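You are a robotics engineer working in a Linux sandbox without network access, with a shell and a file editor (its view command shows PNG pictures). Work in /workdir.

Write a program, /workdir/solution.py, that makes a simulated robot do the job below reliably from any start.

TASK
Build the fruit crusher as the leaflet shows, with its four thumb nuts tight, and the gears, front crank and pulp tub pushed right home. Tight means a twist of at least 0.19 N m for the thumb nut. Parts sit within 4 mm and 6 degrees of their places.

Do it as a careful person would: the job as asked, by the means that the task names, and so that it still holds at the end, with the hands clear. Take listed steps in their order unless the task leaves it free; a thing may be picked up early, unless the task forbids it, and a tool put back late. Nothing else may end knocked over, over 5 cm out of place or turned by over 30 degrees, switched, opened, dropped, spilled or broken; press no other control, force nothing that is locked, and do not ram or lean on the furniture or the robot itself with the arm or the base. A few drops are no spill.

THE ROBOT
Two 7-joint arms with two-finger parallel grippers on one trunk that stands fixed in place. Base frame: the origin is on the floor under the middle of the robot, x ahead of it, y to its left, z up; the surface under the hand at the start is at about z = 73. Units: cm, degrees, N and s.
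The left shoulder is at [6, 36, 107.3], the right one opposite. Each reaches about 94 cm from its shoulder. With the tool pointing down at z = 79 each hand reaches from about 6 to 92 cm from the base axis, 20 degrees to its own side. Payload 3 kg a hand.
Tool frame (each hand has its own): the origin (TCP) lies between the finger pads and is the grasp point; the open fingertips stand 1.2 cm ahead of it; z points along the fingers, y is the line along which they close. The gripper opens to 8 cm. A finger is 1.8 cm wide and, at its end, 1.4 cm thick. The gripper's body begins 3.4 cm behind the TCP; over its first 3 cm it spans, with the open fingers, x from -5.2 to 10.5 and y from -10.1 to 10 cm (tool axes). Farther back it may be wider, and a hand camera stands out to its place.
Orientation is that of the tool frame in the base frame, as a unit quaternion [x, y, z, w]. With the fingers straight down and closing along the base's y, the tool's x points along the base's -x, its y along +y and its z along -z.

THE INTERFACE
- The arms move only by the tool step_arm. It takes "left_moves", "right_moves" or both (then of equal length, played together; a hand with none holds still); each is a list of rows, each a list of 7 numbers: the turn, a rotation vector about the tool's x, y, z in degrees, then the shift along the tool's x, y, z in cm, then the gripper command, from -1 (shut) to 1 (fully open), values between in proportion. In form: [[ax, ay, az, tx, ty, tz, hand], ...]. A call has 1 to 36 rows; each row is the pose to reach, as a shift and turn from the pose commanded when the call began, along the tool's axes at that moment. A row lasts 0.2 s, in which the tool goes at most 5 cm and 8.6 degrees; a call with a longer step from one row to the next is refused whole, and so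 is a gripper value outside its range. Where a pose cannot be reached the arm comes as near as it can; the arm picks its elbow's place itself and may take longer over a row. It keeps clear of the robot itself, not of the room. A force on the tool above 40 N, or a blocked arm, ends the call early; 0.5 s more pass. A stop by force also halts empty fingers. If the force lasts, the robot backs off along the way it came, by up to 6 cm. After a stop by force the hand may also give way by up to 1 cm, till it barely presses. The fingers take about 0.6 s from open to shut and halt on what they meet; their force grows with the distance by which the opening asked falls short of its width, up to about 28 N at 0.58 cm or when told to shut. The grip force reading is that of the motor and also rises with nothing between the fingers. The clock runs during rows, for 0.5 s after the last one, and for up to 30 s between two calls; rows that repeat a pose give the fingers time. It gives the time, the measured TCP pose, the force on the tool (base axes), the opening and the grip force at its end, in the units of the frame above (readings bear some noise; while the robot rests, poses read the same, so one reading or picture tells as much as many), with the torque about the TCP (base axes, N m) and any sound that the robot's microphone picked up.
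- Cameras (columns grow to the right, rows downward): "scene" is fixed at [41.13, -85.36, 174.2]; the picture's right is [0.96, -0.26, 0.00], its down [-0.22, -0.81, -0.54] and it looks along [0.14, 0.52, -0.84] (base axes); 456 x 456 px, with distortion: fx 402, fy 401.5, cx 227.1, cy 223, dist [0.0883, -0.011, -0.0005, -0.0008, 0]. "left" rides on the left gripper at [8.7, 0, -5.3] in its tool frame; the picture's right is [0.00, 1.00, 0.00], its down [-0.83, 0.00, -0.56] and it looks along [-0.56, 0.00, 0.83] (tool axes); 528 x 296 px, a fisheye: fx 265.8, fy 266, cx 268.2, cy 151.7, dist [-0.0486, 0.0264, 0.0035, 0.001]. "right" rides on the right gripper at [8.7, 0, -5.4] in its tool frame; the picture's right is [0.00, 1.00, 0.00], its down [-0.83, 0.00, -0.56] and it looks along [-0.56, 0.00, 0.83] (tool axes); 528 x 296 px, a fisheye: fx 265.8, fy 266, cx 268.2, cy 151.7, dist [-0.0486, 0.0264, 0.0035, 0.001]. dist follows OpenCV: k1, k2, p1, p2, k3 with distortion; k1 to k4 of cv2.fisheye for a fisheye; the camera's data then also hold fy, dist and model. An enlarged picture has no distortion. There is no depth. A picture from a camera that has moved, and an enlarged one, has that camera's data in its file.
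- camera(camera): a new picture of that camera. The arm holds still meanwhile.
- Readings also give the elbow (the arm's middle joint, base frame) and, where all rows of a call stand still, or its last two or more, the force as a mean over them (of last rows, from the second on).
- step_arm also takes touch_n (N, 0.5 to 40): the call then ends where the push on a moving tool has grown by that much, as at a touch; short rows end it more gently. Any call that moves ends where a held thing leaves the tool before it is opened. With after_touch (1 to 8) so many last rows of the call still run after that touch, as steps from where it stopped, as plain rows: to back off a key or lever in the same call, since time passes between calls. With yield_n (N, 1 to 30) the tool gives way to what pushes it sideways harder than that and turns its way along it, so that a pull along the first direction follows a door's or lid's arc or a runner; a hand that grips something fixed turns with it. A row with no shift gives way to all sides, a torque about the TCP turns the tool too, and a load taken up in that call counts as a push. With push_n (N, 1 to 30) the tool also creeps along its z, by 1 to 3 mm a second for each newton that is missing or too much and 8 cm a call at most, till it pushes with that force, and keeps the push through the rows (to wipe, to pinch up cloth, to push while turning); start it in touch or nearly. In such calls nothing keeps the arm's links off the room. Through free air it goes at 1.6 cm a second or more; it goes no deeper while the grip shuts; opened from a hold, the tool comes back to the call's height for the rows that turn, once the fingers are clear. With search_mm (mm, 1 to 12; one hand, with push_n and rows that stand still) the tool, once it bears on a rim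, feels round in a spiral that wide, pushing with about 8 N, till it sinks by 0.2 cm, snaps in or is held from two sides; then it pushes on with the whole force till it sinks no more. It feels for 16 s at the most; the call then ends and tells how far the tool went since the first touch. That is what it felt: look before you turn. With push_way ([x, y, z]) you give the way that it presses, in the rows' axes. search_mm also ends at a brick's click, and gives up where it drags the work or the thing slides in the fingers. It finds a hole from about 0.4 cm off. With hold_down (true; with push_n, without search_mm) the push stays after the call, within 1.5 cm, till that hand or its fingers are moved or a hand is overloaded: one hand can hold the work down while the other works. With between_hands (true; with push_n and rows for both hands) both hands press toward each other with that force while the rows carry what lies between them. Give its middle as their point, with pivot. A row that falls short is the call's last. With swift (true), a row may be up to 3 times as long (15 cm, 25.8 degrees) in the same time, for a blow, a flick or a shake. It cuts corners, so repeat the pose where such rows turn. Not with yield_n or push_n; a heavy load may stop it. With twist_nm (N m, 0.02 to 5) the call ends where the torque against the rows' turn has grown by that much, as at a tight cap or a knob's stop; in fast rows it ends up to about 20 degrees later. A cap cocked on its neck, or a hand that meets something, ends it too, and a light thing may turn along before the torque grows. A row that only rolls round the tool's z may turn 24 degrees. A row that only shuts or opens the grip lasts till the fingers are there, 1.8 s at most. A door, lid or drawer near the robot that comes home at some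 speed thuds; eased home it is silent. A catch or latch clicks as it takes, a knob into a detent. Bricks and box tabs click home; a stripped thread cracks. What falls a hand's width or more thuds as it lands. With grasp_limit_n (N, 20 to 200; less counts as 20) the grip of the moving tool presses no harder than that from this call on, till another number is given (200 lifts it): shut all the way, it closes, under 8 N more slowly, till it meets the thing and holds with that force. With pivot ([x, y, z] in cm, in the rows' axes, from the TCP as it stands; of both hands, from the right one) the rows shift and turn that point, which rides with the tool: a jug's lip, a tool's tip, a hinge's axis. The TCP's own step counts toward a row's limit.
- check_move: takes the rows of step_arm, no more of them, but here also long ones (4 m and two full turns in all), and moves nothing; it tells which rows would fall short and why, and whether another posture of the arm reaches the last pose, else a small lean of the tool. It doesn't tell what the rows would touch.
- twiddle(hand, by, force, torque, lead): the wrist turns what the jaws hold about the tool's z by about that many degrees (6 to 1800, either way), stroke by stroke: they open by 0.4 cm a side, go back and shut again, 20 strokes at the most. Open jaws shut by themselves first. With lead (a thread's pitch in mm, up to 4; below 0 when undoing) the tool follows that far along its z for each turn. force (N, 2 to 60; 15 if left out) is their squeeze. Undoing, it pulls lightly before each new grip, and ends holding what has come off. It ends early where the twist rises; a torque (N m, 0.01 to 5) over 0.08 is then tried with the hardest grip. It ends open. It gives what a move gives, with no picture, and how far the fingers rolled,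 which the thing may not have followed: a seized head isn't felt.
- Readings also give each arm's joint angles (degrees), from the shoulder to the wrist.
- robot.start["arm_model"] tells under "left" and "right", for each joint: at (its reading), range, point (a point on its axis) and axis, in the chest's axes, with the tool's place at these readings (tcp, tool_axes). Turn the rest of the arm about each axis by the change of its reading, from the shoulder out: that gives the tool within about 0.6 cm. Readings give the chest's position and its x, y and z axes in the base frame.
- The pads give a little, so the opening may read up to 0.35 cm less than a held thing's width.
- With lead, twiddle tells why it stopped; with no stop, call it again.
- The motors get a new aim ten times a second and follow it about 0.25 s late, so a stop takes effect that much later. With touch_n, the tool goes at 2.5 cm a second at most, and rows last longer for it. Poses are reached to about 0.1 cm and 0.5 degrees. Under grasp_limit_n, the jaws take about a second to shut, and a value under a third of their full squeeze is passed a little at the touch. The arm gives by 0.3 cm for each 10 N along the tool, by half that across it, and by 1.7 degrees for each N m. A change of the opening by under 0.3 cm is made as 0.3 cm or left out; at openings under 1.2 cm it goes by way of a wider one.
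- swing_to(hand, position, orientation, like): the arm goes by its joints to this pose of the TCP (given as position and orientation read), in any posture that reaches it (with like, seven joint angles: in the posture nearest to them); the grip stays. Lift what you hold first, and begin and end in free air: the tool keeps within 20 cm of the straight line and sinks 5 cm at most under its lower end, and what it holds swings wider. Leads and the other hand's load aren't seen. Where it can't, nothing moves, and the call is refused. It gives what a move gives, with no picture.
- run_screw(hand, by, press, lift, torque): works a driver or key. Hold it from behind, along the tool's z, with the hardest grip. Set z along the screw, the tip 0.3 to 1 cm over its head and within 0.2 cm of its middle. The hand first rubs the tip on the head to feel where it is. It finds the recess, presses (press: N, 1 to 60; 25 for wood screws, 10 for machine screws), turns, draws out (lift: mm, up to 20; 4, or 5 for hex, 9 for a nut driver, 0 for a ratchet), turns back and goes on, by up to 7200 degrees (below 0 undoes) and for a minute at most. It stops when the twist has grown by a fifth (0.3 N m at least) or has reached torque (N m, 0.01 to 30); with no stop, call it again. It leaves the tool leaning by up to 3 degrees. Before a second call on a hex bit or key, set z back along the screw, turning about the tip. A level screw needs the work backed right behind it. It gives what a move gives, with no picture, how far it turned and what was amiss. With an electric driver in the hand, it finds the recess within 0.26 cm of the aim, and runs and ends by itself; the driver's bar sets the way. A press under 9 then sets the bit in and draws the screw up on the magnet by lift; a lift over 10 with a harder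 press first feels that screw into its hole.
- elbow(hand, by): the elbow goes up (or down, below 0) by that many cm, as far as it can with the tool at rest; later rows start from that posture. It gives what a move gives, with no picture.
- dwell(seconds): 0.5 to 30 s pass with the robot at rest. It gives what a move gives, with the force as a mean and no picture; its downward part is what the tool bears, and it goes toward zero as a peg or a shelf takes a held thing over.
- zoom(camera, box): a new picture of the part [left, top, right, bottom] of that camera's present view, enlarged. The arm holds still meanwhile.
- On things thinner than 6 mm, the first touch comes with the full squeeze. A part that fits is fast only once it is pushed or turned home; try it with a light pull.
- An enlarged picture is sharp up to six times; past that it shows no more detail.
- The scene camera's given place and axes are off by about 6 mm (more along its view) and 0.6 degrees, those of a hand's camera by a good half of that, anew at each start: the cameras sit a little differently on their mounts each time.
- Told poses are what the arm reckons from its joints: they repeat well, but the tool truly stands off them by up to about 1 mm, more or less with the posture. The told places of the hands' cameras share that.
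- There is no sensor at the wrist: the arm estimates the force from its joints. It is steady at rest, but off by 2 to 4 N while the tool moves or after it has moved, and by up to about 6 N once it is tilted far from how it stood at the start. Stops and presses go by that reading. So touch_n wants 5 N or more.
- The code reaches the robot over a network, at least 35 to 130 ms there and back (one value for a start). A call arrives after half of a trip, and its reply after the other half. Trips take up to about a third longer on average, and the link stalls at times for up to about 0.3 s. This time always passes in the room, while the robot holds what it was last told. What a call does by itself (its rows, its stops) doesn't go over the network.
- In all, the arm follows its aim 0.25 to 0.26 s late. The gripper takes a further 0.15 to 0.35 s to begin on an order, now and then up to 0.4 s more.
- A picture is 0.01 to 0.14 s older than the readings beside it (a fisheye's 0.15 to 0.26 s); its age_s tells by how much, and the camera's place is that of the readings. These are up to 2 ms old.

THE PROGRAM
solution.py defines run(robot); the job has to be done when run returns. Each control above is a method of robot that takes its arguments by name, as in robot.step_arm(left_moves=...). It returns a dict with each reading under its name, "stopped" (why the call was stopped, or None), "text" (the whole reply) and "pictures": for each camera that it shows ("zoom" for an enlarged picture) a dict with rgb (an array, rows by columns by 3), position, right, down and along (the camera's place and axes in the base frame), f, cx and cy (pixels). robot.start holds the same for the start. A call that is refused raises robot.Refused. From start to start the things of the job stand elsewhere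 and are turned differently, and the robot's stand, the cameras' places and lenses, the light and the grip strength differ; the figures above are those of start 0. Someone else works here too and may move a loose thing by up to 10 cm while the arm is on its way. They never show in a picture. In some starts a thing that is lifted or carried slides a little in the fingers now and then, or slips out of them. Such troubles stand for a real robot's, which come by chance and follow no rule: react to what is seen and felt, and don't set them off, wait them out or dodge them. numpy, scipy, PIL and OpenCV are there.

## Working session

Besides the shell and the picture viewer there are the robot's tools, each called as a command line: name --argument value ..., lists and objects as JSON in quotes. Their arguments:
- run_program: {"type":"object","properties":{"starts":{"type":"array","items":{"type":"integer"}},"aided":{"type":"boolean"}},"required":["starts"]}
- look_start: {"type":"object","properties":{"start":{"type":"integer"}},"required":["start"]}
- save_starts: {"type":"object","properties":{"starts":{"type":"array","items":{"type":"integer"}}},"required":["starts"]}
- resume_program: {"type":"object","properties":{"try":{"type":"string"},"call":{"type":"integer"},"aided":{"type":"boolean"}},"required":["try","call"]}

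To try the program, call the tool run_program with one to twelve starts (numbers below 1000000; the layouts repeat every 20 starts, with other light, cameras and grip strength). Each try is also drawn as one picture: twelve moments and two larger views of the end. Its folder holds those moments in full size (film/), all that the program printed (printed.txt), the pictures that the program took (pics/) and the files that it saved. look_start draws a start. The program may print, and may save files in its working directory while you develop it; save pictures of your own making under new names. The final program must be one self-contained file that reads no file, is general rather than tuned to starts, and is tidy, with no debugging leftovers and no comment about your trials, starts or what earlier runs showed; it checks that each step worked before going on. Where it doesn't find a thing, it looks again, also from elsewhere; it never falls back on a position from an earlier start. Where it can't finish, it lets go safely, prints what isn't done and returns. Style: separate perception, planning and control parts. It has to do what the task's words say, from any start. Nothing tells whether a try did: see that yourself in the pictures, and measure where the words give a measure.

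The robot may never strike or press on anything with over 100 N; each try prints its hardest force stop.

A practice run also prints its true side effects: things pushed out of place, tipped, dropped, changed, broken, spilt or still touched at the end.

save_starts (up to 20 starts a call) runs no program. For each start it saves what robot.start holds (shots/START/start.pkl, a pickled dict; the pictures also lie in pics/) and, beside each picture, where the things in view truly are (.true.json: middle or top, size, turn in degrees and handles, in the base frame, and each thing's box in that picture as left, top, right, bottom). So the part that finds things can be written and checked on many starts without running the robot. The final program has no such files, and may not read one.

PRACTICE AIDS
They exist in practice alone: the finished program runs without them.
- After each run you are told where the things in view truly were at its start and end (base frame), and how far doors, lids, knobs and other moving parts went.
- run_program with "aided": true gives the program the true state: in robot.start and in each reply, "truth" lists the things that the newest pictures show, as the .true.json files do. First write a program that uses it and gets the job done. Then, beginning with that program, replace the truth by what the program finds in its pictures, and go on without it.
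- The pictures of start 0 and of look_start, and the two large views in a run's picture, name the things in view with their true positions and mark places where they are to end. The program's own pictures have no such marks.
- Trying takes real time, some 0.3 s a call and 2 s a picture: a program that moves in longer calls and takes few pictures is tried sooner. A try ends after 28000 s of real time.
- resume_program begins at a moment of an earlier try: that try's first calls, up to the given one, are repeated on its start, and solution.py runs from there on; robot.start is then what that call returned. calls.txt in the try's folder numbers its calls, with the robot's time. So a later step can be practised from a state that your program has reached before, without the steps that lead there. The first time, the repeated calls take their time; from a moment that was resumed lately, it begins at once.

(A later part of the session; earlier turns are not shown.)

```bash
cd /workdir; cat src/60_job.py
```

```text
# ======================================================================================
# The job
# ======================================================================================

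ATTEMPTS, SEARCHES = 6, 2
NUT_TORQUE, NUT_PITCH_MM, PRESS_FORCE = 0.34, 1.5, 30
ROUND_NUT = 3.85  # The opening at which the jaws pass round a nut's head.
MESH = -15  # The gears mesh where the rolls of the two shafts add up to this.
AT_SHAFT_END = [tilted(90, -25), tilted(90, -35), tilted(270, 25), tilted(270, 35)]


def on_shaft(end, y=0.0, roll=0.0):
    return shift(end * SHAFT_X, y, SHAFT_Z) @ turn(Y, roll)


class Builder(Handler):
    """The leaflet's steps. Places are given in the frame's axes.

    Each step checks its own result, and can be begun again after a setback.
    """

    def fetch(self, kind, way_in):
        """Takes up a part so that it can go its way in; one that lies badly is shifted first."""
        for _ in range(8):
            self.seek()
            for thing in self.scene.loose(kind):
                if kind == "gear" and slant(kind, thing.pose) <= 45 and not thing.bore_known:
                    self.read_bore(thing)
            goal = [self.scene.frame @ place for place in way_in]
            action = self.planner.next_action(kind, goal)
            if action is None:
                for thing in self.scene.loose(kind):
                    self.lose(thing)
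                raise Setback(f"no {kind} can be brought to its place")
            note('action', type(action).__name__, action.arm.side, kind, action.thing.middle, action.cost, 'direct' if getattr(action, 'goal', None) is goal else 'DETOUR')  #D
            if isinstance(action, Stroke):
                self.slide_part(action)
                continue
            self.pick(action)
            if action.goal is goal:
                return
            self.set_down(action.goal)
        raise Setback(f"the {kind} can't be taken up the right way")

    def slide_part(self, stroke):
        """Draws a part between the fingers or pushes it. Only a bar is sure to go straight."""
        thing = stroke.thing
        start, end = (self.scene.frame @ pose for pose in stroke.path[1:])
        way = (end - start)[:3, 3]
        if 0 < stroke.opening < 8:
            self.pinch(stroke)
        else:
            way -= (0.4 + self.shove(stroke)[0]) * unit(way)
        thing.pose = shift(*way) @ thing.pose
        (self.locate if thing.kind == "bar" else self.lose)(thing)

    def leave_on_frame(self, place, spare=0.8):
        """Lets the load go, expecting it to settle at a place."""
        self.load.fitted = True
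        thing = self.let_go(spare)
        thing.pose = self.scene.frame @ place
        return thing

    def confirm(self, thing, seat, slack, axis=Z):
        """Checks by eye that a part sits in its seat. One that doesn't counts as loose again."""
        def seated(place):
            tilt = np.degrees(np.linalg.norm(place[:3, :3] @ axis - axis))
            return gap(place, seat)[0] < 0.28 and tilt < 3

        if not self.inspect(thing, slack, seated):
            thing.fitted = False
            raise Setback(f"the {thing.kind} doesn't sit right")

    def press_home(self, thing, home, face, way, attitudes, opening, slack, rearing=0):
        """Pushes a part with the fingertips on its `face` until it stops, and checks where that is."""
        rest = home - (inverse(self.scene.frame) @ thing.pose)[:3, 3]
        paths = pushes(home + face, way, max(rest @ way, 0) + 0.7, attitudes, rearing)
        short, stopped = self.shove(self.planner.stroke(thing, paths, opening), PRESS_FORCE)
        thing.pose = shift(*self.scene.frame[:3, :3] @ (rest - max(short, 0) * way)) @ thing.pose
        if not (self.inspect(thing, slack, lambda at: (home - at[:3, 3]) @ way < 0.2) and stopped):
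            raise Setback(f"the {thing.kind} is not right home")

    # ---- Blocks, rollers and bars ----

    def fit_block(self, end, side):
        seat = shift(end * SHAFT_X, side * WALL_Y, NOTCH_FLOOR + 1.3)
        block = self.scene.fitted_at("block", seat)
        if block is None:
            self.fetch("block", [shift(z=4.5) @ seat, seat])
            self.ease_in(shift(z=2.6) @ seat, -Z, 0.8, 2.7, seat[:3, 3] + 2 * Z, 5)
            block = self.leave_on_frame(seat)
        self.confirm(block, seat, [0.1, 0.1, 0.1, 1, 1, 1])

    def fit_roller(self, end):
        """The roller only just fits between the blocks. So its far end is rested on the far
        block, and its near end is swung down, dipped in and drawn to the near block."""
        def resting(tilt):
            return (shift(end * SHAFT_X, BODY_Y + 0.55, WALL_TOP + 0.05) @ turn(X, -tilt)
                    @ shift(0, -BODY_Y, 2.28))

        seat = on_shaft(end, 0, MESH / 2)
        roller = self.scene.fitted_at("roller", seat)
        if roller is None:
            hang = next((tilt for tilt in range(HANG, 30, -8)
                         if self.planner.reaches("roller", shift(z=6) @ resting(tilt + 5), seat)), 30)
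            self.fetch("roller", [shift(z=4) @ resting(hang), resting(hang / 2), resting(-5), seat])
            self.line_up(shift(z=2.5) @ resting(hang), seat[:3, 3] + [0, -1, 2], 13)
            self.slide(shift(z=1) @ resting(hang - 10), resting(hang - 15), speed=1.5)
            self.slide(*map(resting, np.linspace(hang - 15, -5, 7)[1:]), speed=2, touch=15)
            drawn = shift(y=-0.8) @ resting(-5)
            y = drawn[1, 3] + self.slide(drawn, speed=0.5, touch=12)[1]
            if self.slide(shift(0, y + 0.45, -0.05) @ seat, touch=15)[2] > 1.2:
                raise Setback("the roller won't go in")
            roller = self.leave_on_frame(seat)
        self.confirm(roller, seat, [0.1, 0.15, 0.2, 1.5, 4, 0.5], Y)

    def fit_bar(self, side):
        """The rollers leave the fingers no room, so the bar slides the last bit by itself."""
        seat = shift(0, side * WALL_Y, WALL_TOP + 0.5)
        bar = self.scene.fitted_at("bar", seat)
        if bar is None:
            self.fetch("bar", [shift(z=4.5) @ seat, shift(z=1.4) @ seat])
            entry = shift(z=STUD_TOP - WALL_TOP) @ seat
            depth = 1.9 - 0.3 * abs(self.grip.pose[0, 3])
            focus = apply(entry @ self.grip.pose, [4.5 + max(0, self.grasp[0, 3]), 0, 1])
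            self.ease_in(entry, -Z, 0.8, depth, focus, 9)
            bar = self.leave_on_frame(seat)
        self.confirm(bar, seat, [0.1, 0.1, 0.2, 0.5, 1.5, 0.5])

    # ---- Nuts ----

    def start_nut(self, entry):
        """Sets a nut on its stud. The jaws stay shut on it."""
        self.fetch("nut", [shift(z=2.4) @ entry, entry])
        self.line_up(shift(z=0.9) @ entry, entry[:3, 3] - Z, 5)
        slip = to_twist(self.grasp @ self.grip.pose)
        if abs(slip[0]) > 0.25 or abs(slip[2]) > 0.5 or abs(slip[4]) > 4:
            raise Setback("the nut sits askew in the fingers")
        self.slide(shift(z=0.3) @ entry)
        self.slide(shift(z=-1.4) @ entry, speed=0.4, touch=6)
        nut, self.load = self.load, None
        nut.fitted, nut.pose = True, self.arm.tool @ self.grasp
        return nut

    def fit_nut(self, end, side):
        seat = shift(end * STUD_X, side * WALL_Y, WALL_TOP + 2.6)
        nut = self.scene.fitted_at("nut", seat)
        if nut is None:
            nut = self.start_nut(shift(*seat[:2, 3], STUD_TOP + 1.6))
        else:
            place = shift(*seat[:2, 3], (inverse(self.scene.frame) @ nut.pose)[2, 3])
            grips = sorted(FITTING_GRIPS["nut"], key=lambda grip: grip.cost)
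            paths = [[shift(z=5) @ place @ grip.pose, place @ grip.pose] for grip in grips]
            self.begin(self.planner.stroke(nut, paths, ROUND_NUT))
        drop = (nut.pose - self.scene.frame @ seat)[2, 3]
        tight = self.arm.screw(NUT_TORQUE, NUT_PITCH_MM, drop, ROUND_NUT)
        nut.pose = self.scene.frame @ seat
        self.withdraw()
        slack = [0.05, 0.05, 0.4, 0.5, 0.5, 0.1]
        if not (self.inspect(nut, slack, lambda at: gap(at, seat)[0] < 0.25) and tight):
            raise Setback("the nut is not tight on its bar")

    # ---- Gears and crank ----

    def shaft_roll(self, end):
        """Measures how far the square of a shaft is turned about y."""
        self.use(self.right)
        view = self.look(apply(self.scene.frame, [end * SHAFT_X, -9.5, SHAFT_Z]), 19, 4, 60, -5)
        if view:
            place = self.scene.frame @ on_shaft(end, 0, MESH / 2)
            others = self.scene.bodies(self.scene.fitted_at("roller", on_shaft(end)))
            pose, rating = search([view], SHAFT, place, [0.1, 0.1, 0.1, 0.1, 20, 0.1], others, place)
            note('shaft', to_twist(inverse(place) @ pose) + [0, 0, 0, 0, MESH / 2, 0], rating)  #D
            show(view, [(SHAFT, pose)], others, f'shaft {rating:.2f}')  #D
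            if rating > SURE:
                return wrap(to_twist(inverse(place) @ pose)[4], 90) + MESH / 2
        raise Setback("the shaft's square can't be made out")

    def turn_shaft(self, end, wanted, tolerance):
        """Brings a shaft near a roll by pinching its square. Returns the roll that it has."""
        for _ in range(3):
            roll = self.shaft_roll(end)
            if abs(roll - wanted) < tolerance:
                return roll
            paths = [[shift(z=5) @ tool, tool] for yaw, lean in ((90, -18), (270, 18))
                     for tool in [on_shaft(end, -9.9, wanted) @ hold((0, 0, 0), yaw, lean)]]
            self.pinch(self.planner.stroke(self.scene.fitted_at("roller", on_shaft(end)), paths, 2))
            tolerance += 2
        raise Setback("the shaft won't stay as it is turned")

    def read_bore(self, gear):
        """Finds how a gear's square hole is turned, which its twelve teeth don't tell."""
        self.use_near(gear.middle)
        for tool in face_views(self.arm, self.obstacles(), gear)[:4]:
            self.travel(tool)
            view = self.arm.picture(gear.middle, 4.5)
            if not self.locate(gear, view):
                break
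            others = self.scene.bodies(gear)
            poses = [gear.pose @ turn(Y, roll) for roll in (0, 30, 60)]
            ratings = [fit([view], BORE, pose, [0.04] * 3 + [0.1, 1, 0.1], others, pose)[1]
                       for pose in poses]
            note('bore', np.array(ratings))  #D
            show(view, [(BORE, poses[np.argmax(ratings)])], others, 'bore')  #D
            if max(ratings) > np.median(ratings) + 0.2:
                gear.pose, gear.bore_known = poses[np.argmax(ratings)], True
                return
        raise Setback("the gear's hole can't be made out")

    def fit_gear(self, end):
        home, slack = on_shaft(end, SHOULDER_Y - 0.695), [0.05, 0.3, 0.05, 0.5, 4, 0.5]
        gear = self.scene.fitted_at("gear", home)
        if gear is None:
            mate = self.scene.fitted_at("gear", on_shaft(-end, SHOULDER_Y))
            roll = self.turn_shaft(end, MESH - self.shaft_roll(-end) if mate else MESH / 2, 5)
            entry = on_shaft(end, SHAFT_END_Y - 0.695, roll)
            self.fetch("gear", [shift(y=-0.9) @ entry, shift(y=1.75) @ entry])
            self.ease_in(entry, Y, 0.9, 1.75, [end * SHAFT_X, -9, SHAFT_Z], 6)
            gear = self.leave_on_frame(shift(y=1.75) @ entry, 0.5)
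            self.inspect(gear, slack)
        self.press_home(gear, home[:3, 3], -0.695 * Y, Y, AT_SHAFT_END, 1.8, slack)

    def fit_crank(self):
        home, slack = on_shaft(-1, SHOULDER_Y - 1.39), [0.05, 0.3, 0.05, 0.5, 30, 0.5]
        crank = self.scene.fitted_at("crank", home)
        if crank is None:
            self.seek()
            flip = 180 * (self.scene.loose("crank")[0].pose[2, 2] < 0)
            entry = on_shaft(-1, SHAFT_END_Y, self.turn_shaft(-1, MESH / 2, 9) + flip)
            self.fetch("crank", [shift(y=-1.1) @ entry, shift(y=1.7) @ entry])
            self.ease_in(entry, Y, 1.1, 1.85, apply(entry, [2, -0.6, 0]), 8, PRESS_FORCE)
            crank = self.leave_on_frame(on_shaft(-1, SHAFT_END_Y + 1.5, 80))
            self.inspect(crank, slack)
        self.press_home(crank, home[:3, 3], -2.9 * Y, Y, AT_SHAFT_END, 0, slack)

    def hang_crank(self):
        """Leads the crank's handle between the jaws until it hangs straight down."""
        crank, aim = self.scene.fitted_at("crank", on_shaft(-1)), 90
        for tolerance in (2, 2, 2.5, 3, 4):
            if crank is None:
                break
            roll = to_twist(inverse(self.scene.frame) @ crank.pose)[4]
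            if abs(roll - 90) < tolerance:
                return
            aim += np.clip(90 - roll, -5, 5)
            handles = [apply(on_shaft(-1, SHOULDER_Y - 1.39, angle), [7, -6.2, 0])
                       for angle in np.linspace(roll, aim, 4)]
            paths = [[hold(point + lift * Z, yaw, lean) for point in (handles[0] + 4 * Z, *handles)]
                     for lift in (0, 0.55) for yaw, lean in ((90, -20), (270, 35), (270, 45))]
            self.arm.creep(self.begin(self.planner.stroke(crank, paths, 3.4))[1:], 1.5)
            self.arm.set_jaws(2.2)
            self.arm.set_jaws(3.4)
            crank.pose = crank.pose @ turn(Y, 90 - roll)
            self.withdraw()
            self.inspect(crank, [0.05, 0.1, 0.05, 0.5, 6, 0.5])
        raise Setback("the crank doesn't hang straight down")

    # ---- Hopper and tub ----

    def fit_hopper(self):
        seat = shift(z=SEAT_TOP)
        hopper = self.scene.fitted_at("hopper", seat)
        if hopper is None:
            self.fetch("hopper", [shift(z=3.5) @ seat, seat])
            self.ease_in(shift(z=RIM_TOP), -Z, 1.3, 0.85, [0, 0, SEAT_TOP + 3], 14)
            hopper = self.leave_on_frame(seat)
        self.confirm(hopper, seat, [0.15, 0.15, 0.2, 1.5, 1.5, 1])

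    def fit_tub(self):
        """The tub goes in nose down, which keeps the wrist off the robot's own shoulders."""
        home, rest = shift(0.2, 0, BOARD_TOP), shift(-8.4, 0, BOARD_TOP)
        tub = self.scene.fitted_at("tub", home)
        if tub is None:
            entry = shift(-10.8, 0, BOARD_TOP + 0.45) @ turn(Y, 12) @ shift(-6.4)
            self.fetch("tub", [shift(-1.1, 0, 2) @ entry, shift(4.5) @ entry, rest])
            self.ease_in(entry, X, 1.1, 4.5, [-13, 0, 5], 12)
            if self.slide(shift(z=0.45) @ rest, rest, speed=1.2)[0] < -0.5:
                raise Setback("the tub won't go in")
            tub = self.leave_on_frame(rest)
        attitudes = [turn(X, roll) @ tilted(0, -30) for roll in (0, 10, -10, 18, -18)]
        self.press_home(tub, home[:3, 3], np.array([-10, 0, 3.0]), X, attitudes, 0,
                        [0.3, 0.2, 0.05, 0.2, 0.2, 1.5], 2.2)

    # ---- The whole ----

    def steps(self):
        ends, sides = {1: "rear", -1: "front"}, {1: "left", -1: "right"}
        corners = {(end, side): f"{ends[end]} {sides[side]}" for side in SIGNS for end in SIGNS}
        return ([("finding the parts", self.survey)]
                + [(f"{name} bearing block", self.fit_block, *at) for at, name in corners.items()]
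                + [(f"{name} roller", self.fit_roller, end) for end, name in ends.items()]
                + [(f"{name} keeper bar", self.fit_bar, side) for side, name in sides.items()]
                + [(f"{name} thumb nut", self.fit_nut, *at) for at, name in corners.items()]
                + [(f"{name} gear", self.fit_gear, end) for end, name in ends.items()]
                + [("crank", self.fit_crank), ("crank straight down", self.hang_crank),
                   ("hopper", self.fit_hopper), ("pulp tub", self.fit_tub)])

    def attempt(self, name, step, *where):
        """Does a step, anew after each setback. Tells whether it is done."""
        troubles = []
        while len(troubles) < ATTEMPTS and troubles.count(Missing) < SEARCHES:
            try:
                if troubles:
                    self.recover()
                step(*where)
                return True
            except (Setback, self.robot.Refused) as trouble:
                print(f"{name}: {trouble}")
                troubles.append(type(trouble))
                note('SETBACK', name, trouble)  #D
        return False

    def stand_clear(self):
        if self.load:
            self.recover()
        self.park()


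def run(robot):
    builder = Builder(robot)
    left_over = list(itertools.dropwhile(lambda step: builder.attempt(*step), builder.steps()))
    builder.attempt("standing clear", builder.stand_clear)
    if left_over:
        print("Not done:", ", ".join(step[0] for step in left_over))
    else:
        print("The fruit crusher is built.")
```

```bash
cd /workdir; cat src/32_fit.py; cat src/20_models.py
```

```text
def thinned(index, most):
    return index[np.linspace(0, len(index) - 1, min(most, len(index))).astype(int)]


def align(sightings, slack, reaches=(6, 4, 3, 2)):
    """The unknowns that lay model edges best on picture edges.

    A sighting is (view, shape, others, place): `place` maps the unknowns to the poses of the
    camera and the shape, and `others` may hide it. `slack` is each unknown's expected size.
    """
    slack = np.asarray(slack, float)
    unknowns = np.zeros(len(slack))
    for reach in reaches:
        matches = []
        for view, shape, others, place in sightings:
            view.pose, pose = place(unknowns * slack)
            index, pixels, normals, lengths = view.edges_of(shape, pose, others)
            if len(index):
                offsets, trust = view.nearest_steps(pixels, normals, reach)
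                weights = trust * np.minimum(lengths, 12) / 15
                matches.append((view, place, shape.points[index], normals,
                                pixels + normals * offsets[:, None],
                                weights * min(1, 60 / (weights.sum() + 1e-9))))
        for _ in range(3):
            normal, right = np.eye(len(slack)), -unknowns
            for view, place, points, normals, targets, weights in matches:
                trials = [place(u * slack) for u in [unknowns, *(unknowns + 1e-3 * np.eye(len(slack)))]]
                local = np.array([apply(inverse(camera) @ pose, points) for camera, pose in trials])
                pixels = local[..., :2] / local[..., 2:] * view.focal + view.centre
                misses = ((pixels - targets) * normals).sum(axis=2)
                noise = np.hypot(0.4, 0.015 * view.focal / local[0, :, 2])
                weight = weights / (1 + (misses[0] / (0.35 * reach)) ** 2) / noise ** 2
                slopes = (misses[1:] - misses[0]) / 1e-3
                normal = normal + (slopes * weight) @ slopes.T
                right = right - (slopes * weight) @ misses[0]
            unknowns = unknowns + np.linalg.solve(normal, right)
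    for view, _, _, place in sightings:
        view.pose = place(unknowns * slack)[0]
    return unknowns * slack


def support(views, shape, pose, others=()):
    """The share of the shape's visible edges that the pictures bear out.

    Edges count in three groups by direction, so that one long line doesn't pass for a thing.
    """
    found, total = np.zeros(3), np.full(3, 1e-6)
    for view in views:
        index, pixels, normals, lengths = view.edges_of(shape, pose, others)
        if len(index):
            close = max(1.2, 0.035 * view.scale_at(shape, pose))
            offsets, trust = view.nearest_steps(pixels, normals, close + 1)
            group = np.abs(shape.tangents[index]).argmax(axis=1)
            borne = (np.abs(offsets) < close) * np.minimum(1, trust / 0.45)
            found += np.bincount(group, lengths * borne, 3)
            total += np.bincount(group, lengths, 3)
    mean = np.exp(np.average(np.log(found / total + 0.03), weights=total ** 0.5)) - 0.03
    return mean * min(1, total.sum() / 40)


def fit(views, shape, pose, slack, others=(), pivot=None, reaches=(6, 4, 3, 2)):
    """Refines a pose that is already right to a few pixels. Returns it with its support.

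    `slack` tells how far the pose may shift along, and turn about, the axes of `pivot`.
    """
    pivot = shift(*pose[:3, 3]) if pivot is None else pivot
    rest = inverse(pivot) @ pose

    def place(camera):
        return lambda twist: (camera, pivot @ from_twist(twist) @ rest)

    twist = align([(view, shape, others, place(view.pose)) for view in views], slack, reaches)
    found = pivot @ from_twist(twist) @ rest
    return found, support(views, shape, found, others)


def search(views, shape, pose, slack, others=(), pivot=None):
    """Finds a pose that may be off by two or three times `slack`. Returns it with its support."""
    slack = np.asarray(slack, float)
    pivot = shift(*pose[:3, 3]) if pivot is None else pivot
    rest = inverse(pivot) @ pose
    results = [fit(views, shape, pose, slack, others, pivot)]
    seen = [(view, thinned(index, 160)) for view in views
            if len(index := view.edges_of(shape, pose, others)[0]) > 10]
    if not seen:
        return results[0]
    random = np.random.default_rng(0)
    spread = max(slack[:3].max(), 0.6 * shape.radius * np.radians(slack[3:].max()))
    leaders = np.zeros((1, 6))
    for scale, count in ((1, 1500), (0.35, 700), (0.12, 500), (0.04, 300)):
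        twists = np.resize(leaders, (count, 6)) + random.normal(size=(count, 6)) * slack * scale
        twists[:len(leaders)] = leaders
        moves = np.tile(np.eye(4), (count, 1, 1))
        moves[:, :3, :3] = Rotation.from_rotvec(twists[:, 3:], degrees=True).as_matrix()
        moves[:, :3, 3] = twists[:, :3]
        rating = sum(view.rate(shape, index, pivot @ moves @ rest,
                               2 + 0.5 * spread * scale * view.scale_at(shape, pose))
                     for view, index in seen)
        leaders = distinct(twists[np.argsort(-rating)[:200]], slack * max(scale / 2, 0.15),
                           count // 50)
    for moved in (pivot @ from_twist(twist) for twist in leaders[:2]):
        results.append(fit(views, shape, moved @ rest, slack, others, moved))
    return max(results, key=lambda result: result[1])


def distinct(rows, spacing, most):
    """The first rows that differ from all earlier ones by more than `spacing` in some column."""
    kept = rows[:1]
    for row in rows[1:]:
        if len(kept) < most and (np.abs(kept - row) > spacing).any(axis=1).all():
            kept = np.vstack([kept, row])
    return kept


def calibrate(frame_views, pad_views, frame):
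    """A hand camera's offset from its given mount, and the frame's pose.

    The finger pads, seen at known openings, fix the camera's place; the frame, seen from
    several sides, fixes its direction.
    """
    view = pad_views[-1]
    pair = Shape([apply(inverse(view.tool) @ pose, PAD.corners) for _, pose in view.screens[:2]],
                 step=0.1)
    pads = [(view, pose) for view in pad_views for _, pose in view.screens[:2]]
    for view in pad_views:
        view.screens = []
    seen = search([view], pair, view.tool, [0.3] * 3 + [0.01] * 3)[0]
    first = np.r_[apply(inverse(seen), view.tool[:3, 3]), 0, 0, 0]
    for view in frame_views:
        view.pose = view.corrected(first)
    frame = search(frame_views, SHAPES["frame"], frame, [0.4, 0.4, 0.3, 0.01, 0.01, 0.5])[0]

    def pad_place(view, pose):
        return lambda x: (view.corrected(first + x[:6]), pose)

    def frame_place(view, own):
        return lambda x: (view.corrected(first + x[:6] + x[own:own + 6]), nudged(frame, x[6:12]))

    sightings = [(view, PAD, (), pad_place(view, pose)) for view, pose in pads]
    sightings += [(view, SHAPES["frame"], (), frame_place(view, 12 + 6 * k))
                  for k, view in enumerate(frame_views)]
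    slack = [0.2] * 3 + [0.4] * 3 + [0.5, 0.5, 0.5, 0.02, 0.02, 1]
    found = align(sightings, slack + ([0.05] * 3 + [0.06] * 3) * len(frame_views), (8, 6, 4, 3, 2))
    calibrate.found = found  #D
    return first + found[:6], nudged(frame, found[6:12])


COLOURS = {"frame": "green", "crank": "green", "block": "warm", "gear": "warm", "nut": "dark",
           "gear rack": "warm"}
SURE, CERTAIN = 0.45, 0.58  # The support needed where a thing is expected, and where it isn't.
ON_TABLE = np.array([0.3, 0.3, 0.05, 0.1, 0.1, 4])
SNUG, SLIPPED = [0.12, 0.1, 0.12, 0.5, 1.5, 0.5], [0.4, 0.1, 0.4, 1, 12, 1]


class Finder:
    """Finds things of one kind that rest on a level surface in a given attitude."""

    def __init__(self, kind, attitude=np.eye(4)):
        self.kind, self.colour = kind, COLOURS.get(kind, "pale")
        self.shape = SHAPES[kind]
        if kind in RACK_LOADS:
            loads = [apply(pose, solid) for load, pose in RACK_LOADS[kind]
                     for solid in SHAPES[load].solids]
            self.shape = Shape(self.shape.solids + loads, step=0.5)
        self.rest = shift(z=-apply(attitude, self.shape.corners)[:, 2].min()) @ attitude
        above = apply(inverse(self.rest), [0, 0, 50])
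        self.index = thinned(self.shape.outline(above), 140)
        middles = np.array([solid.mean(axis=0) for solid in self.shape.solids])
        spots = np.vstack([(solid + middle) / 2 for solid, middle in zip(self.shape.solids, middles)])
        self.spots = apply(self.rest, spots[thinned(np.arange(len(spots)), 30)])
        lines = self.shape.lines[~self.shape.hides(above, self.shape.lines.mean(axis=1))]
        lines = apply(self.rest, lines)
        lines = lines[np.abs(lines[:, 0, 2] - lines[:, 1, 2]) < 0.05]
        lines = lines[np.argsort(-np.linalg.norm(lines[:, 0] - lines[:, 1], axis=1)
                                 - 0.01 * lines[:, 0, 2], kind="stable")]
        self.lines = distinct(lines.reshape(-1, 6), 0.25, 10).reshape(-1, 2, 3)
        self.round = kind == "nut" and abs(attitude[2, 2]) > 0.99

    def _along_segments(self, view, level):
        """Rows of (x, y, yaw) that lay a long edge of the model on a straight edge of the picture."""
        guesses = []
        for line in self.lines:
            ends = view.on_level(view.segments, level + line[0, 2])[..., :2]
            share = np.linalg.norm(ends[:, 1] - ends[:, 0], axis=1) / np.linalg.norm(line[1] - line[0])
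            ends = ends[(share > 0.22) & (share < 1.15)] @ [1, 1j]
            own = line[:, :2] @ [1, 1j]
            for pair, end in itertools.product((ends, ends[:, ::-1]), (0, 1)):
                yaw = np.angle((pair[:, 1] - pair[:, 0]) / (own[1] - own[0]))
                origin = pair[:, end] - own[end] * np.exp(1j * yaw)
                guesses.append(np.c_[origin.real, origin.imag, np.degrees(yaw)])
        return np.vstack(guesses)

    def _on_colour(self, view, level, others, scale):
        """Rows of (x, y, yaw) on patches of the thing's colour that nothing known accounts for."""
        stride = max(2, int(0.14 * self.shape.radius * scale))
        patches = cv2.morphologyEx(view.colours[self.colour].astype(np.uint8), cv2.MORPH_CLOSE,
                                   np.ones((int(1.2 * scale) | 1,) * 2, np.uint8))
        pixels = np.argwhere(patches[::stride, ::stride])[:, ::-1] * stride
        places = view.on_level(pixels, level + self.rest[2, 3])
        places = places[unclaimed(view, places, others)]
        yaws = [0] if self.round else np.arange(0, 360, 12)
        return np.c_[np.repeat(places[:, :2], len(yaws), axis=0), np.tile(yaws, len(places))]

    def _poses(self, guesses, level):
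        poses = np.tile(np.eye(4), (len(guesses), 1, 1))
        poses[:, :3, :3] = Rotation.from_euler("z", guesses[:, 2:], degrees=True).as_matrix()
        poses[:, :2, 3], poses[:, 2, 3] = guesses[:, :2], level
        return poses

    def find(self, view, level, others, most):
        """(pose, support) of the best matches in a picture."""
        scale = view.focal / (view.eye[2] - level)
        if self.shape.radius > 4:
            guesses = self._along_segments(view, level)
        else:
            guesses = self._on_colour(view, level, others, scale)
        guesses = guesses[thinned(np.arange(len(guesses)), 30000)]
        if not len(guesses):
            return []
        poses = self._poses(guesses, level)
        spots = self.spots @ poses[:, :3, :3].transpose(0, 2, 1) + poses[:, None, :3, 3]
        share = view.coloured(self.colour, view.project(spots)).mean(axis=1)
        likely = share > (0.1 if self.kind == "frame" else 0.3)
        likely[likely] = unclaimed(view, spots[likely].mean(axis=1), others)
        guesses, poses = guesses[likely], poses[likely] @ self.rest
        if not len(guesses):
            return []
        rating = view.rate(self.shape, self.index, poses, 2 + 0.3 * scale)
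        order = np.argsort(-rating)[:400]
        best = distinct(np.c_[guesses[order, :2], order], [1.2, 1.2, np.inf], most)[:, 2].astype(int)
        return [search([view], self.shape, poses[k], ON_TABLE, others) for k in best if rating[k] > 0.3]


def unclaimed(view, points, others):
    """Whether each point is in plain sight, with no known thing round it or right behind it."""
    return view.in_sight(points + unit(points - view.eye), others, 0.2)


# ======================================================================================
# The kit and the hand
# ======================================================================================
# The frame's own axes: x from its open front to its back, y to the left, z up from the table.
# Shafts lie along y, with their square ends toward -y.

SIGNS = (1, -1)
TABLE_Z = 73.0
ALONG_Y = turn(X, -90)
BOARD_TOP, NOTCH_FLOOR, WALL_TOP, SEAT_TOP, STUD_TOP, RIM_TOP = 1.6, 9.9, 12.5, 14.5, 14.9, 15.2
WALL_Y, SHAFT_X, SHAFT_Z, STUD_X = 5.6, 2.6, 11.55, 8.5
BODY_Y, SHOULDER_Y, SHAFT_END_Y = 4.25, -7.0, -10.4


def chamfered(xs, ys, zs, cut):
    """A box with its top edges cut off."""
    corners = box(xs, ys, (zs[0], zs[1] - cut))
    low, high = corners.min(axis=0) + cut, corners.max(axis=0) - cut
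    return np.vstack([corners, box((low[0], high[0]), (low[1], high[1]), zs[1:])])


def frame_shape():
    solids = [box(10.98, 9.96, (0, BOARD_TOP)), box((6.65, 7.45), 4.7, (BOARD_TOP, 2.87))]
    for side in SIGNS:
        wall = (side * 4.7, side * 6.5)
        solids.append(box(9.8, wall, (BOARD_TOP, NOTCH_FLOOR)))
        solids += [chamfered(span, wall, (NOTCH_FLOOR, WALL_TOP), 0.15)
                   for span in ((-9.8, -3.9), 1.3, (3.9, 9.8))]
        solids.append(box((side * 5.5, side * 6.7), 4.6, (7.55, SEAT_TOP)))
        solids.append(chamfered((side * 6.25, side * 6.7), 4.6, (SEAT_TOP, RIM_TOP), 0.1))
        for end in SIGNS:
            solids.append(chamfered((end * 5.5, end * 6.25), (side * 4.3, side * 4.6),
                                    (SEAT_TOP, RIM_TOP), 0.1))
            solids.append(lathe((0.385, WALL_TOP), (0.385, STUD_TOP - 0.09), (0.295, STUD_TOP),
                                sides=16) + [end * STUD_X, side * WALL_Y, 0])
    return Shape(solids)


def block_shape():
    solids = [box(0.7, 0.95, (0, 1.0))]
    for side in SIGNS:
        solids.append(np.vstack([box((side * 0.7, side * 1.25), 1.25, (0, 2.4)),
                                 box((side * 0.9, side * 1.25), 1.25, (2.6,))]))
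        solids += [box((side * 1.25, side * 1.65), (end * 0.951, end * 1.25), (0, 2.6))
                   for end in SIGNS]
    return Shape([solid - [0, 0, 1.3] for solid in solids], step=0.12)


def roller_shape():
    wave = ((2.478, 0.03), (2.465, 0.086), (2.436, 0.149), (2.36, 0.248), (2.07, 0.53))
    ridge = np.vstack([box((x,), half, BODY_Y) for x, half in wave])
    solids = [lathe((2.18, -BODY_Y), (2.18, BODY_Y), sides=36)]
    solids += [apply(turn(Z, 30 * k), ridge) for k in range(12)]
    return Shape([apply(ALONG_Y, solid) for solid in solids] + shaft_solids(7.0), step=0.25)


def shaft_solids(far_end):
    end = np.vstack([square(0.455, SHOULDER_Y), square(0.455, SHAFT_END_Y + 0.12),
                     square(0.335, SHAFT_END_Y)])
    return [apply(ALONG_Y, lathe((0.65, SHOULDER_Y), (0.65, far_end), sides=24)), apply(ALONG_Y, end)]


def bar_shape():
    holes = [(ring(0.5, face * 0.49, 20) + [end * STUD_X, 0, 0], face * Z)
             for end in SIGNS for face in SIGNS]
    return Shape([box(9.7, 0.84, 0.49)], holes, step=0.2)


def nut_shape():
    return Shape([lathe((0.785, -1.6), (0.785, 0.2)), lathe((1.32, 0.2), (1.32, 1.6))],
                 [(ring(0.45, face * 1.6, 20), face * Z) for face in SIGNS], step=0.15)


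def gear_shape():
    tooth = np.vstack([box((1.97, 2.52), 0.285, 0.55), box((2.95,), 0.115, 0.55),
                       box((1.97, 2.95), 0.02, 0.695)])
    solids = [lathe((2.07, -0.695), (2.07, 0.695), sides=36)]
    solids += [apply(turn(Z, 30 * k), tooth) for k in range(12)]
    return Shape([apply(ALONG_Y, solid) for solid in solids], step=0.17)


def bore_shape():
    """The two mouths of a gear's square hole."""
    mouths = [(apply(ALONG_Y, square(0.595, face * 0.695)), face * Y) for face in SIGNS]
    return Shape([box(0.03, 0.03, 0.03)], mouths, step=0.06)


def crank_shape():
    """The origin is the socket's mouth; the arm lies along x."""
    handle = lathe((0.79, -2.9), (1.07, -3.38), (1.07, -7.42), (0.79, -7.9), sides=24)
    return Shape([apply(ALONG_Y, lathe((1.095, -2.9), (1.095, 0))),
                  box((0, 7.78), (-2.9, -2.35), 0.65), apply(ALONG_Y, handle) + [7, 0, 0]],
                 [(apply(ALONG_Y, square(0.595, 0)), Y)], step=0.15)


def hopper_shape():
    levels = [(6.15, 4.2, 0), (6.15, 4.2, 1.2), (7.5, 7, 6.2), (7.5, 7, 7.8)]
    solids = []
    for tier, side in itertools.product(zip(levels, levels[1:]), SIGNS):
        solids.append(np.vstack([box((side * (x - 0.3), side * x), y, (z,)) for x, y, z in tier]))
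        solids.append(np.vstack([box(x - 0.3, (side * (y - 0.3), side * y), (z,))
                                 for x, y, z in tier]))
    return Shape(solids)


def tub_shape():
    solids = [box(6.4, 4.3, (0, 0.3)), box((-10, -6.4), 1.2, (2.75, 4.4))]
    for side in SIGNS:
        solids += [box(6.4, (side * 4, side * 4.3), (0.3, 5)),
                   box((side * 6.1, side * 6.4), 4, (0.3, 5))]
    return Shape(solids)


def roller_rack_shape():
    solids = [box(7.38, 7.4, (0, 0.78))]
    for side in SIGNS:
        rail = (side * 4.92, side * 6.12)
        solids.append(box(6.9, rail, (0.78, 3)))
        solids += [box(span, rail, (3, 3.95)) for span in ((-6.9, -4.95), 3.48, (4.95, 6.9))]
    return Shape(solids, step=0.4)


def gear_rack_shape():
    solids = [box(3.95, 4.92, (0, 1.18))]
    for middle, side in itertools.product((2.7, -2.7), SIGNS):
        solids += [box(3.18, (middle + side * 0.86, middle + side * 1.22), (1.18, 2.6)),
                   box((side * 2.83, side * 3.18), (middle - 0.86, middle + 0.86), (1.18, 2.6))]
    return Shape(solids, step=0.3)


def leaflet_shape():
    """The origin is the middle of the lower edge; the marks are the frames round the drawings."""
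    slope = turn(Y, -60.6)
    panels = [(0.85, 27.3, 20.2, -20.2), (9.75, 18.6, 20.2, -20.2), (9.75, 27.3, 0, -10.1),
              (0.85, 27.3, 20.2, 10.1)]
    marks = [(apply(slope, box(panel[:2], panel[2:], (0,))[[0, 1, 3, 2]]), slope[:3, 2])
             for panel in panels]
    return Shape([np.vstack([box((15.7,), 21.1, (0,)), apply(slope, box((0, 30.5), 21.1, (0,)))])],
                 marks, step=0.8)


def pad_shape():
    """The black pad of the finger on the tool's +y side."""
    depth = (0.005, 0.95)
    return Shape([np.vstack([box(0.878, depth, (-0.53, 0.98)), box(0.75, depth, (1.08,)),
                             box(0.51, depth, (1.21,))])], step=0.08)


def finger_shape():
    """The finger on the tool's +y side, with its pad's face at y = 0."""
    return Shape([np.vstack([box(0.88, (0, 1.5), (-0.6, 0.9)), box(0.58, (0, 1.5), (1.2,))]),
                  np.vstack([box(0.9, (0.75, 1.7), (-0.6,)), box(1.05, (1.8, 2.65), (-2.2,))]),
                  box(1.05, (1.1, 2.65), (-3.4, -2.2))], step=0.3)


def palm_shape():
    front = [box(x, y, (-3.4,)) for x, y in ((1.7, 10.1), (2.1, 5))]
    back = [box(x, y, (-8, -10.3)) for x, y in ((1.6, 10.45), (2.3, 8.8), (3.2, 4))]
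    return Shape([np.vstack(front + back)], step=0.8)


def wrist_shape():
    """The wrist, and the camera and plug that stand out from it, in the tool's frame."""
    return Shape([box((6.9, 10.8), 1.5, (-4.6, -8.7)), box((3, 8), 1, (-7, -11)),
                  box((-5.2, -2.5), 2.2, (-4.1, -8.4)), box(4, 8.8, (-11.5, -15)),
                  lathe((4.2, -10.3), (4.8, -11.3), (5.5, -19), (5.5, -29), sides=12)], step=0.8)


SHAPES = {"frame": frame_shape(), "block": block_shape(), "roller": roller_shape(),
          "bar": bar_shape(), "nut": nut_shape(), "gear": gear_shape(), "crank": crank_shape(),
          "hopper": hopper_shape(), "tub": tub_shape(), "roller rack": roller_rack_shape(),
          "gear rack": gear_rack_shape(), "leaflet": leaflet_shape()}
SHAFT, BORE, PAD = Shape(shaft_solids(-BODY_Y), step=0.07), bore_shape(), pad_shape()
FINGER, PALM, WRIST = finger_shape(), palm_shape(), wrist_shape()
RACK_LOADS = {
    "roller rack": [("roller", shift(side * 4.22, 0, 3.65) @ turn(Y, side * 7.5))
                    for side in SIGNS],
    "gear rack": [("gear", shift(0, side * 2.7, 4.07) @ turn(Y, -15)) for side in SIGNS]}
COUNTS = {"leaflet": 1, "roller rack": 1, "gear rack": 1, "hopper": 1, "tub": 1, "bar": 2,
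          "crank": 1, "block": 4, "nut": 4, "roller": 2, "gear": 2}
# The attitudes in which a thing may come to lie after a fall.
RESTS = dict.fromkeys(COUNTS, [np.eye(4)]) | {
    "block": [np.eye(4), turn(X, 90), turn(Y, 90), turn(X, 180)],
    "roller": [turn(Y, roll) for roll in (0, 30, 60)],
    "nut": [turn(X, tilt) for tilt in (0, 76, 180)],
    "gear": [turn(X, tilt) @ turn(Y, 15) for tilt in (0, 30, 60, 90)],
    "crank": [np.eye(4), turn(Y, 180)],
    "hopper": [np.eye(4), turn(X, 65.7), turn(Y, 77.7), turn(X, 180)],
    "tub": [turn(X, tilt) for tilt in (0, 90, 180, 270)] + [turn(Y, 90)]}
POINTING_DOWN = turn(Y, 180)


def hand_bodies(tool, opening):
    """The hand as (shape, pose) pairs."""
    return [(FINGER, tool @ shift(y=opening / 2)),
            (FINGER, tool @ turn(Z, 180) @ shift(y=opening / 2)), (PALM, tool), (WRIST, tool)]
```

```bash
cd /workdir; ls runs/061_start303 runs/061_start303/pics | head -120; cat runs/061_start303/printed.txt; cat runs/061_start308/printed.txt; cat dev/env.py
```

```text
runs/061_start303:
calls.txt
film
film.png
pics
printed.txt
solution.py

runs/061_start303/pics:
000_left.json
000_left.png
000_right.json
000_right.png
000_scene.json
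000_scene.png
006_zoom.json
006_zoom.png
009_zoom.json
009_zoom.png
013_zoom.json
013_zoom.png
017_zoom.json
017_zoom.png
021_zoom.json
021_zoom.png
024_zoom.json
024_zoom.png
028_zoom.json
028_zoom.png
033_zoom.json
033_zoom.png
036_zoom.json
036_zoom.png
040_zoom.json
040_zoom.png
043_zoom.json
043_zoom.png
047_zoom.json
047_zoom.png
050_zoom.json
050_zoom.png
058_zoom.json
058_zoom.png
063_zoom.json
063_zoom.png
068_zoom.json
068_zoom.png
071_zoom.json
071_zoom.png
075_zoom.json
075_zoom.png
081_zoom.json
081_zoom.png
085_zoom.json
085_zoom.png
088_zoom.json
088_zoom.png
092_zoom.json
092_zoom.png
095_zoom.json
095_zoom.png
099_zoom.json
099_zoom.png
107_zoom.json
107_zoom.png
112_zoom.json
112_zoom.png
115_zoom.json
115_zoom.png
123_zoom.json
123_zoom.png
133_zoom.json
133_zoom.png
141_zoom.json
141_zoom.png
145_zoom.json
145_zoom.png
149_zoom.json
149_zoom.png
156_zoom.json
156_zoom.png
165_zoom.json
165_zoom.png
172_zoom.json
172_zoom.png
182_zoom.json
182_zoom.png
185_zoom.json
185_zoom.png
193_zoom.json
193_zoom.png
196_zoom.json
196_zoom.png
204_zoom.json
204_zoom.png
212_zoom.json
212_zoom.png
218_zoom.json
218_zoom.png
225_zoom.json
225_zoom.png
231_zoom.json
231_zoom.png
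234_zoom.json
234_zoom.png
241_zoom.json
241_zoom.png
245_zoom.json
245_zoom.png
252_zoom.json
252_zoom.png
257_zoom.json
257_zoom.png
260_zoom.json
260_zoom.png
269_zoom.json
269_zoom.png
272_zoom.json
272_zoom.png
280_zoom.json
pulp tub: the jaws missed the tub
pulp tub: the jaws missed the tub
pulp tub: the jaws missed the tub
pulp tub: the jaws missed the tub
pulp tub: the jaws missed the tub
pulp tub: the jaws missed the tub
Not done: pulp tub
front right bearing block: the part slipped out of the fingers
front right bearing block: no block can be found
front right bearing block: no block can be found
Not done: front right bearing block, rear roller, front roller, left keeper bar, right keeper bar, rear left thumb nut, front left thumb nut, rear right thumb nut, front right thumb nut, rear gear, front gear, crank, crank straight down, hopper, pulp tub
import os
os.environ['OMP_NUM_THREADS']=os.environ['OPENBLAS_NUM_THREADS']='1'
import json,sys,glob,time,pickle
for _f in sorted(glob.glob('/workdir/src/*.py')): exec(compile(open(_f).read(),_f,'exec'))
np.set_printoptions(suppress=True,linewidth=160)
def load(f):
    c=json.load(open(f[:-4]+'.json'));c['rgb']=cv2.imread(f)[:,:,::-1].copy();v=View(c,np.eye(4),8);v.name=f;return v
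def draw(v,items,sc=1.0,txt=None):
    im=cv2.resize(v.rgb[:,:,::-1],None,fx=sc,fy=sc,interpolation=cv2.INTER_CUBIC if sc>1 else cv2.INTER_AREA)
    for k,(sh,T) in enumerate(items):
        _,px,_,_=v.edges_of(sh,T,[o for j,o in enumerate(items) if j!=k])
        for p in px: cv2.circle(im,tuple(np.round(((p+.5)*sc-.5)*16).astype(int)),8,(255,0,255),-1,cv2.LINE_AA,4)
    if txt: cv2.putText(im,txt,(3,14),0,0.45,(0,0,255),1)
    return im
def tile(ims,cols,out):
    ims=list(ims)
    while len(ims)%cols: ims.append(np.zeros_like(ims[0]))
    cv2.imwrite(out,np.vstack([np.hstack(ims[i:i+cols]) for i in range(0,len(ims),cols)]))
def loadrun(run):
    run=run if '/' in run else glob.glob(f'/workdir/runs/{run}*')[0]
    recs=[]
    with open(run+'/views.pkl','rb') as f:
        while True:
            try: recs.append(pickle.load(f))
            except EOFError: break
    files=sorted(glob.glob(run+'/pics/*_zoom.png'),key=lambda f:int(f.split('/')[-1].split('_')[0]))[-len(recs):]
    out=[]
    for f,r in zip(files,recs):
        v=load(f); v.__dict__.update(r); v.screens=hand_bodies(v.tool,v.opening)[:3]; v.pose=v.corrected(r['correction'] if r['correction'].shape==(6,) else np.zeros(6)); out.append(v)
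    return out
def note(*a): pass
NAMES={'bearing block':'block','fluted roller':'roller','gear':'gear','keeper bar':'bar','crank':'crank','hopper':'hopper','pulp tub':'tub','thumb nut':'nut'}
def truth(start):
    seen={}
    for f in glob.glob(f'/workdir/shots/{start%20}/pics/*.true.json'):
        for t in json.load(open(f))['things']: seen[(t['name'],tuple(t['centre']))]=(NAMES[t['name']],np.array(t['centre']),t['yaw'])
    return list(seen.values())
FRAMES=[(60,-20),(60,-15),(45,-10),(60,-10),(60,-15),(55,-15),(65,-15),(50,-10),(55,-5),(55,-5),(55,-5),(60,-5),(45,-5),(60,-25),(55,-10),(60,-20),(60,-5),(75,-15),(45,-25),(65,-25)]
def survey_views(run):
    V=loadrun(run); fr=np.load(os.path.dirname(V[0].name)+'/../frame.npy'); fr=shift(*fr[:3,3])@turn(Z,heading(fr[:3,0])); out=[]
    for side in ('left','right'):
        W=[v for v in V if v.side==side]; pads=[v for v in W if v.opening<7]; k=W.index(pads[-1]); fv=[v for v in W[k+1:k+5] if v.focal>505]
        c,f=calibrate(fv,pads,fr)
        for v in W:
            if v not in pads: v.pose=v.corrected(c); out.append(v)
    return out,f
def show(*a): pass
def keep_view(*a): pass
class FakeRobot: pass
def restore(run, step):
    d=pickle.load(open(sorted(glob.glob(f'/workdir/runs/{run}*/state_{step:02d}_*.pkl'))[-1],'rb'))
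    r=FakeRobot(); r.start=dict(d['start'],pictures=d['pics']); b=Builder(r)
    for a in (b.left,b.right): a.__dict__.update(d['arms'][a.side]); b.frames[a]=d['frames'][a.side]
    b.arm,b.scene.level,b.headroom=getattr(b,d['arm']),d['level'],d['headroom']
    for t in d['things']: b.scene.things.append(Thing(t['kind'],t['pose'])); b.scene.things[-1].__dict__.update(t)
    b.headroom=b.headroom or 6.5
    b.scene.footprints = d.get('footprints', np.vstack([apply(t.pose, t.shape.corners)[:, :2] for t in b.scene.things]))
    return b
def shown(run):
    run=glob.glob(f'/workdir/runs/{run}*')[0]; out={}
    with open(run+'/shown.pkl','rb') as f:
        while True:
            try: d=pickle.load(f); out[d['call']]=d
            except EOFError: break
    return out
def srun(k): return f'{24+k//10:03d}_start{100+k}'
def topmap(b, extra=(), txt='', sc=3.6):
    im=np.full((int(90*sc),int(130*sc),3),255,np.uint8)
    P=lambda p:np.round(np.c_[(58-p[:,1])*sc,(102-p[:,0])*sc]).astype(np.int32)
    col={'block':(0,120,255),'nut':(0,0,0),'gear':(0,200,230),'frame':(0,130,0),'crank':(0,130,0)}
    for a in (b.left,b.right):
        for r in (27,80): cv2.circle(im,tuple(P(a.kinematics.shoulder[None])[0].tolist()),int(r*sc),(255,200,200) if a is b.left else (200,200,255),1,cv2.LINE_AA)
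    for t in b.scene.things:
        for s in t.shape.solids: cv2.polylines(im,[cv2.convexHull(P(apply(t.pose,s)))],True,col.get(t.kind,(110,110,110)),1,cv2.LINE_AA)
    for sh,T,c in extra:
        for s in sh.solids: cv2.polylines(im,[cv2.convexHull(P(apply(T,s)))],True,c,1,cv2.LINE_AA)
    cv2.putText(im,txt,(3,16),0,0.55,(0,0,255),1); cv2.rectangle(im,(0,0),im.shape[1::-1],(0,0,0))
    return im
def why(b,thing,tools,opening):
    out=[]
    for a in (b.left,b.right):
        J,r=a.kinematics.solve(tools); out.append(f'{a.side[0]}{r.round().astype(int)}')
    worst={}
    for tool in tools:
        for nm,body in zip(('fin','fin','palm','wrist'),hand_bodies(tool,opening)):
            h=bounds(*body)[0][2]-b.scene.level
            if h<(0 if nm=='fin' else .5): worst[nm,'table']=h
            for t in b.scene.things:
                if t is not thing:
                    c=Obstacles(0,[(t.shape,t.pose)]).clearance([body],.2,False)
                    if c<.2: worst[nm,t.kind]=min(c,worst.get((nm,t.kind),9))
    return ' '.join(out)+' '+' '.join(f'{a}-{k}:{c:.1f}' for (a,k),c in worst.items())
class Views:
    """Views(run)[call] loads one view lazily."""
    def __init__(s,run):
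        run=glob.glob(f'/workdir/runs/{run}*')[0]; recs=[]
        with open(run+'/views.pkl','rb') as f:
            while True:
                try: recs.append(pickle.load(f))
                except EOFError: break
        files=sorted(glob.glob(run+'/pics/*_zoom.png'),key=lambda f:int(f.split('/')[-1].split('_')[0]))[-len(recs):]
        s.d={r['call']:(f,r) for f,r in zip(files,recs)}
    def between(s,a,b): return [c for c in s.d if a<=c<=b]
    def __getitem__(s,c):
        f,r=s.d[c]; v=load(f); v.__dict__.update(r); v.screens=hand_bodies(v.tool,v.opening)[:3]; v.pose=v.corrected(r['correction']); return v
```

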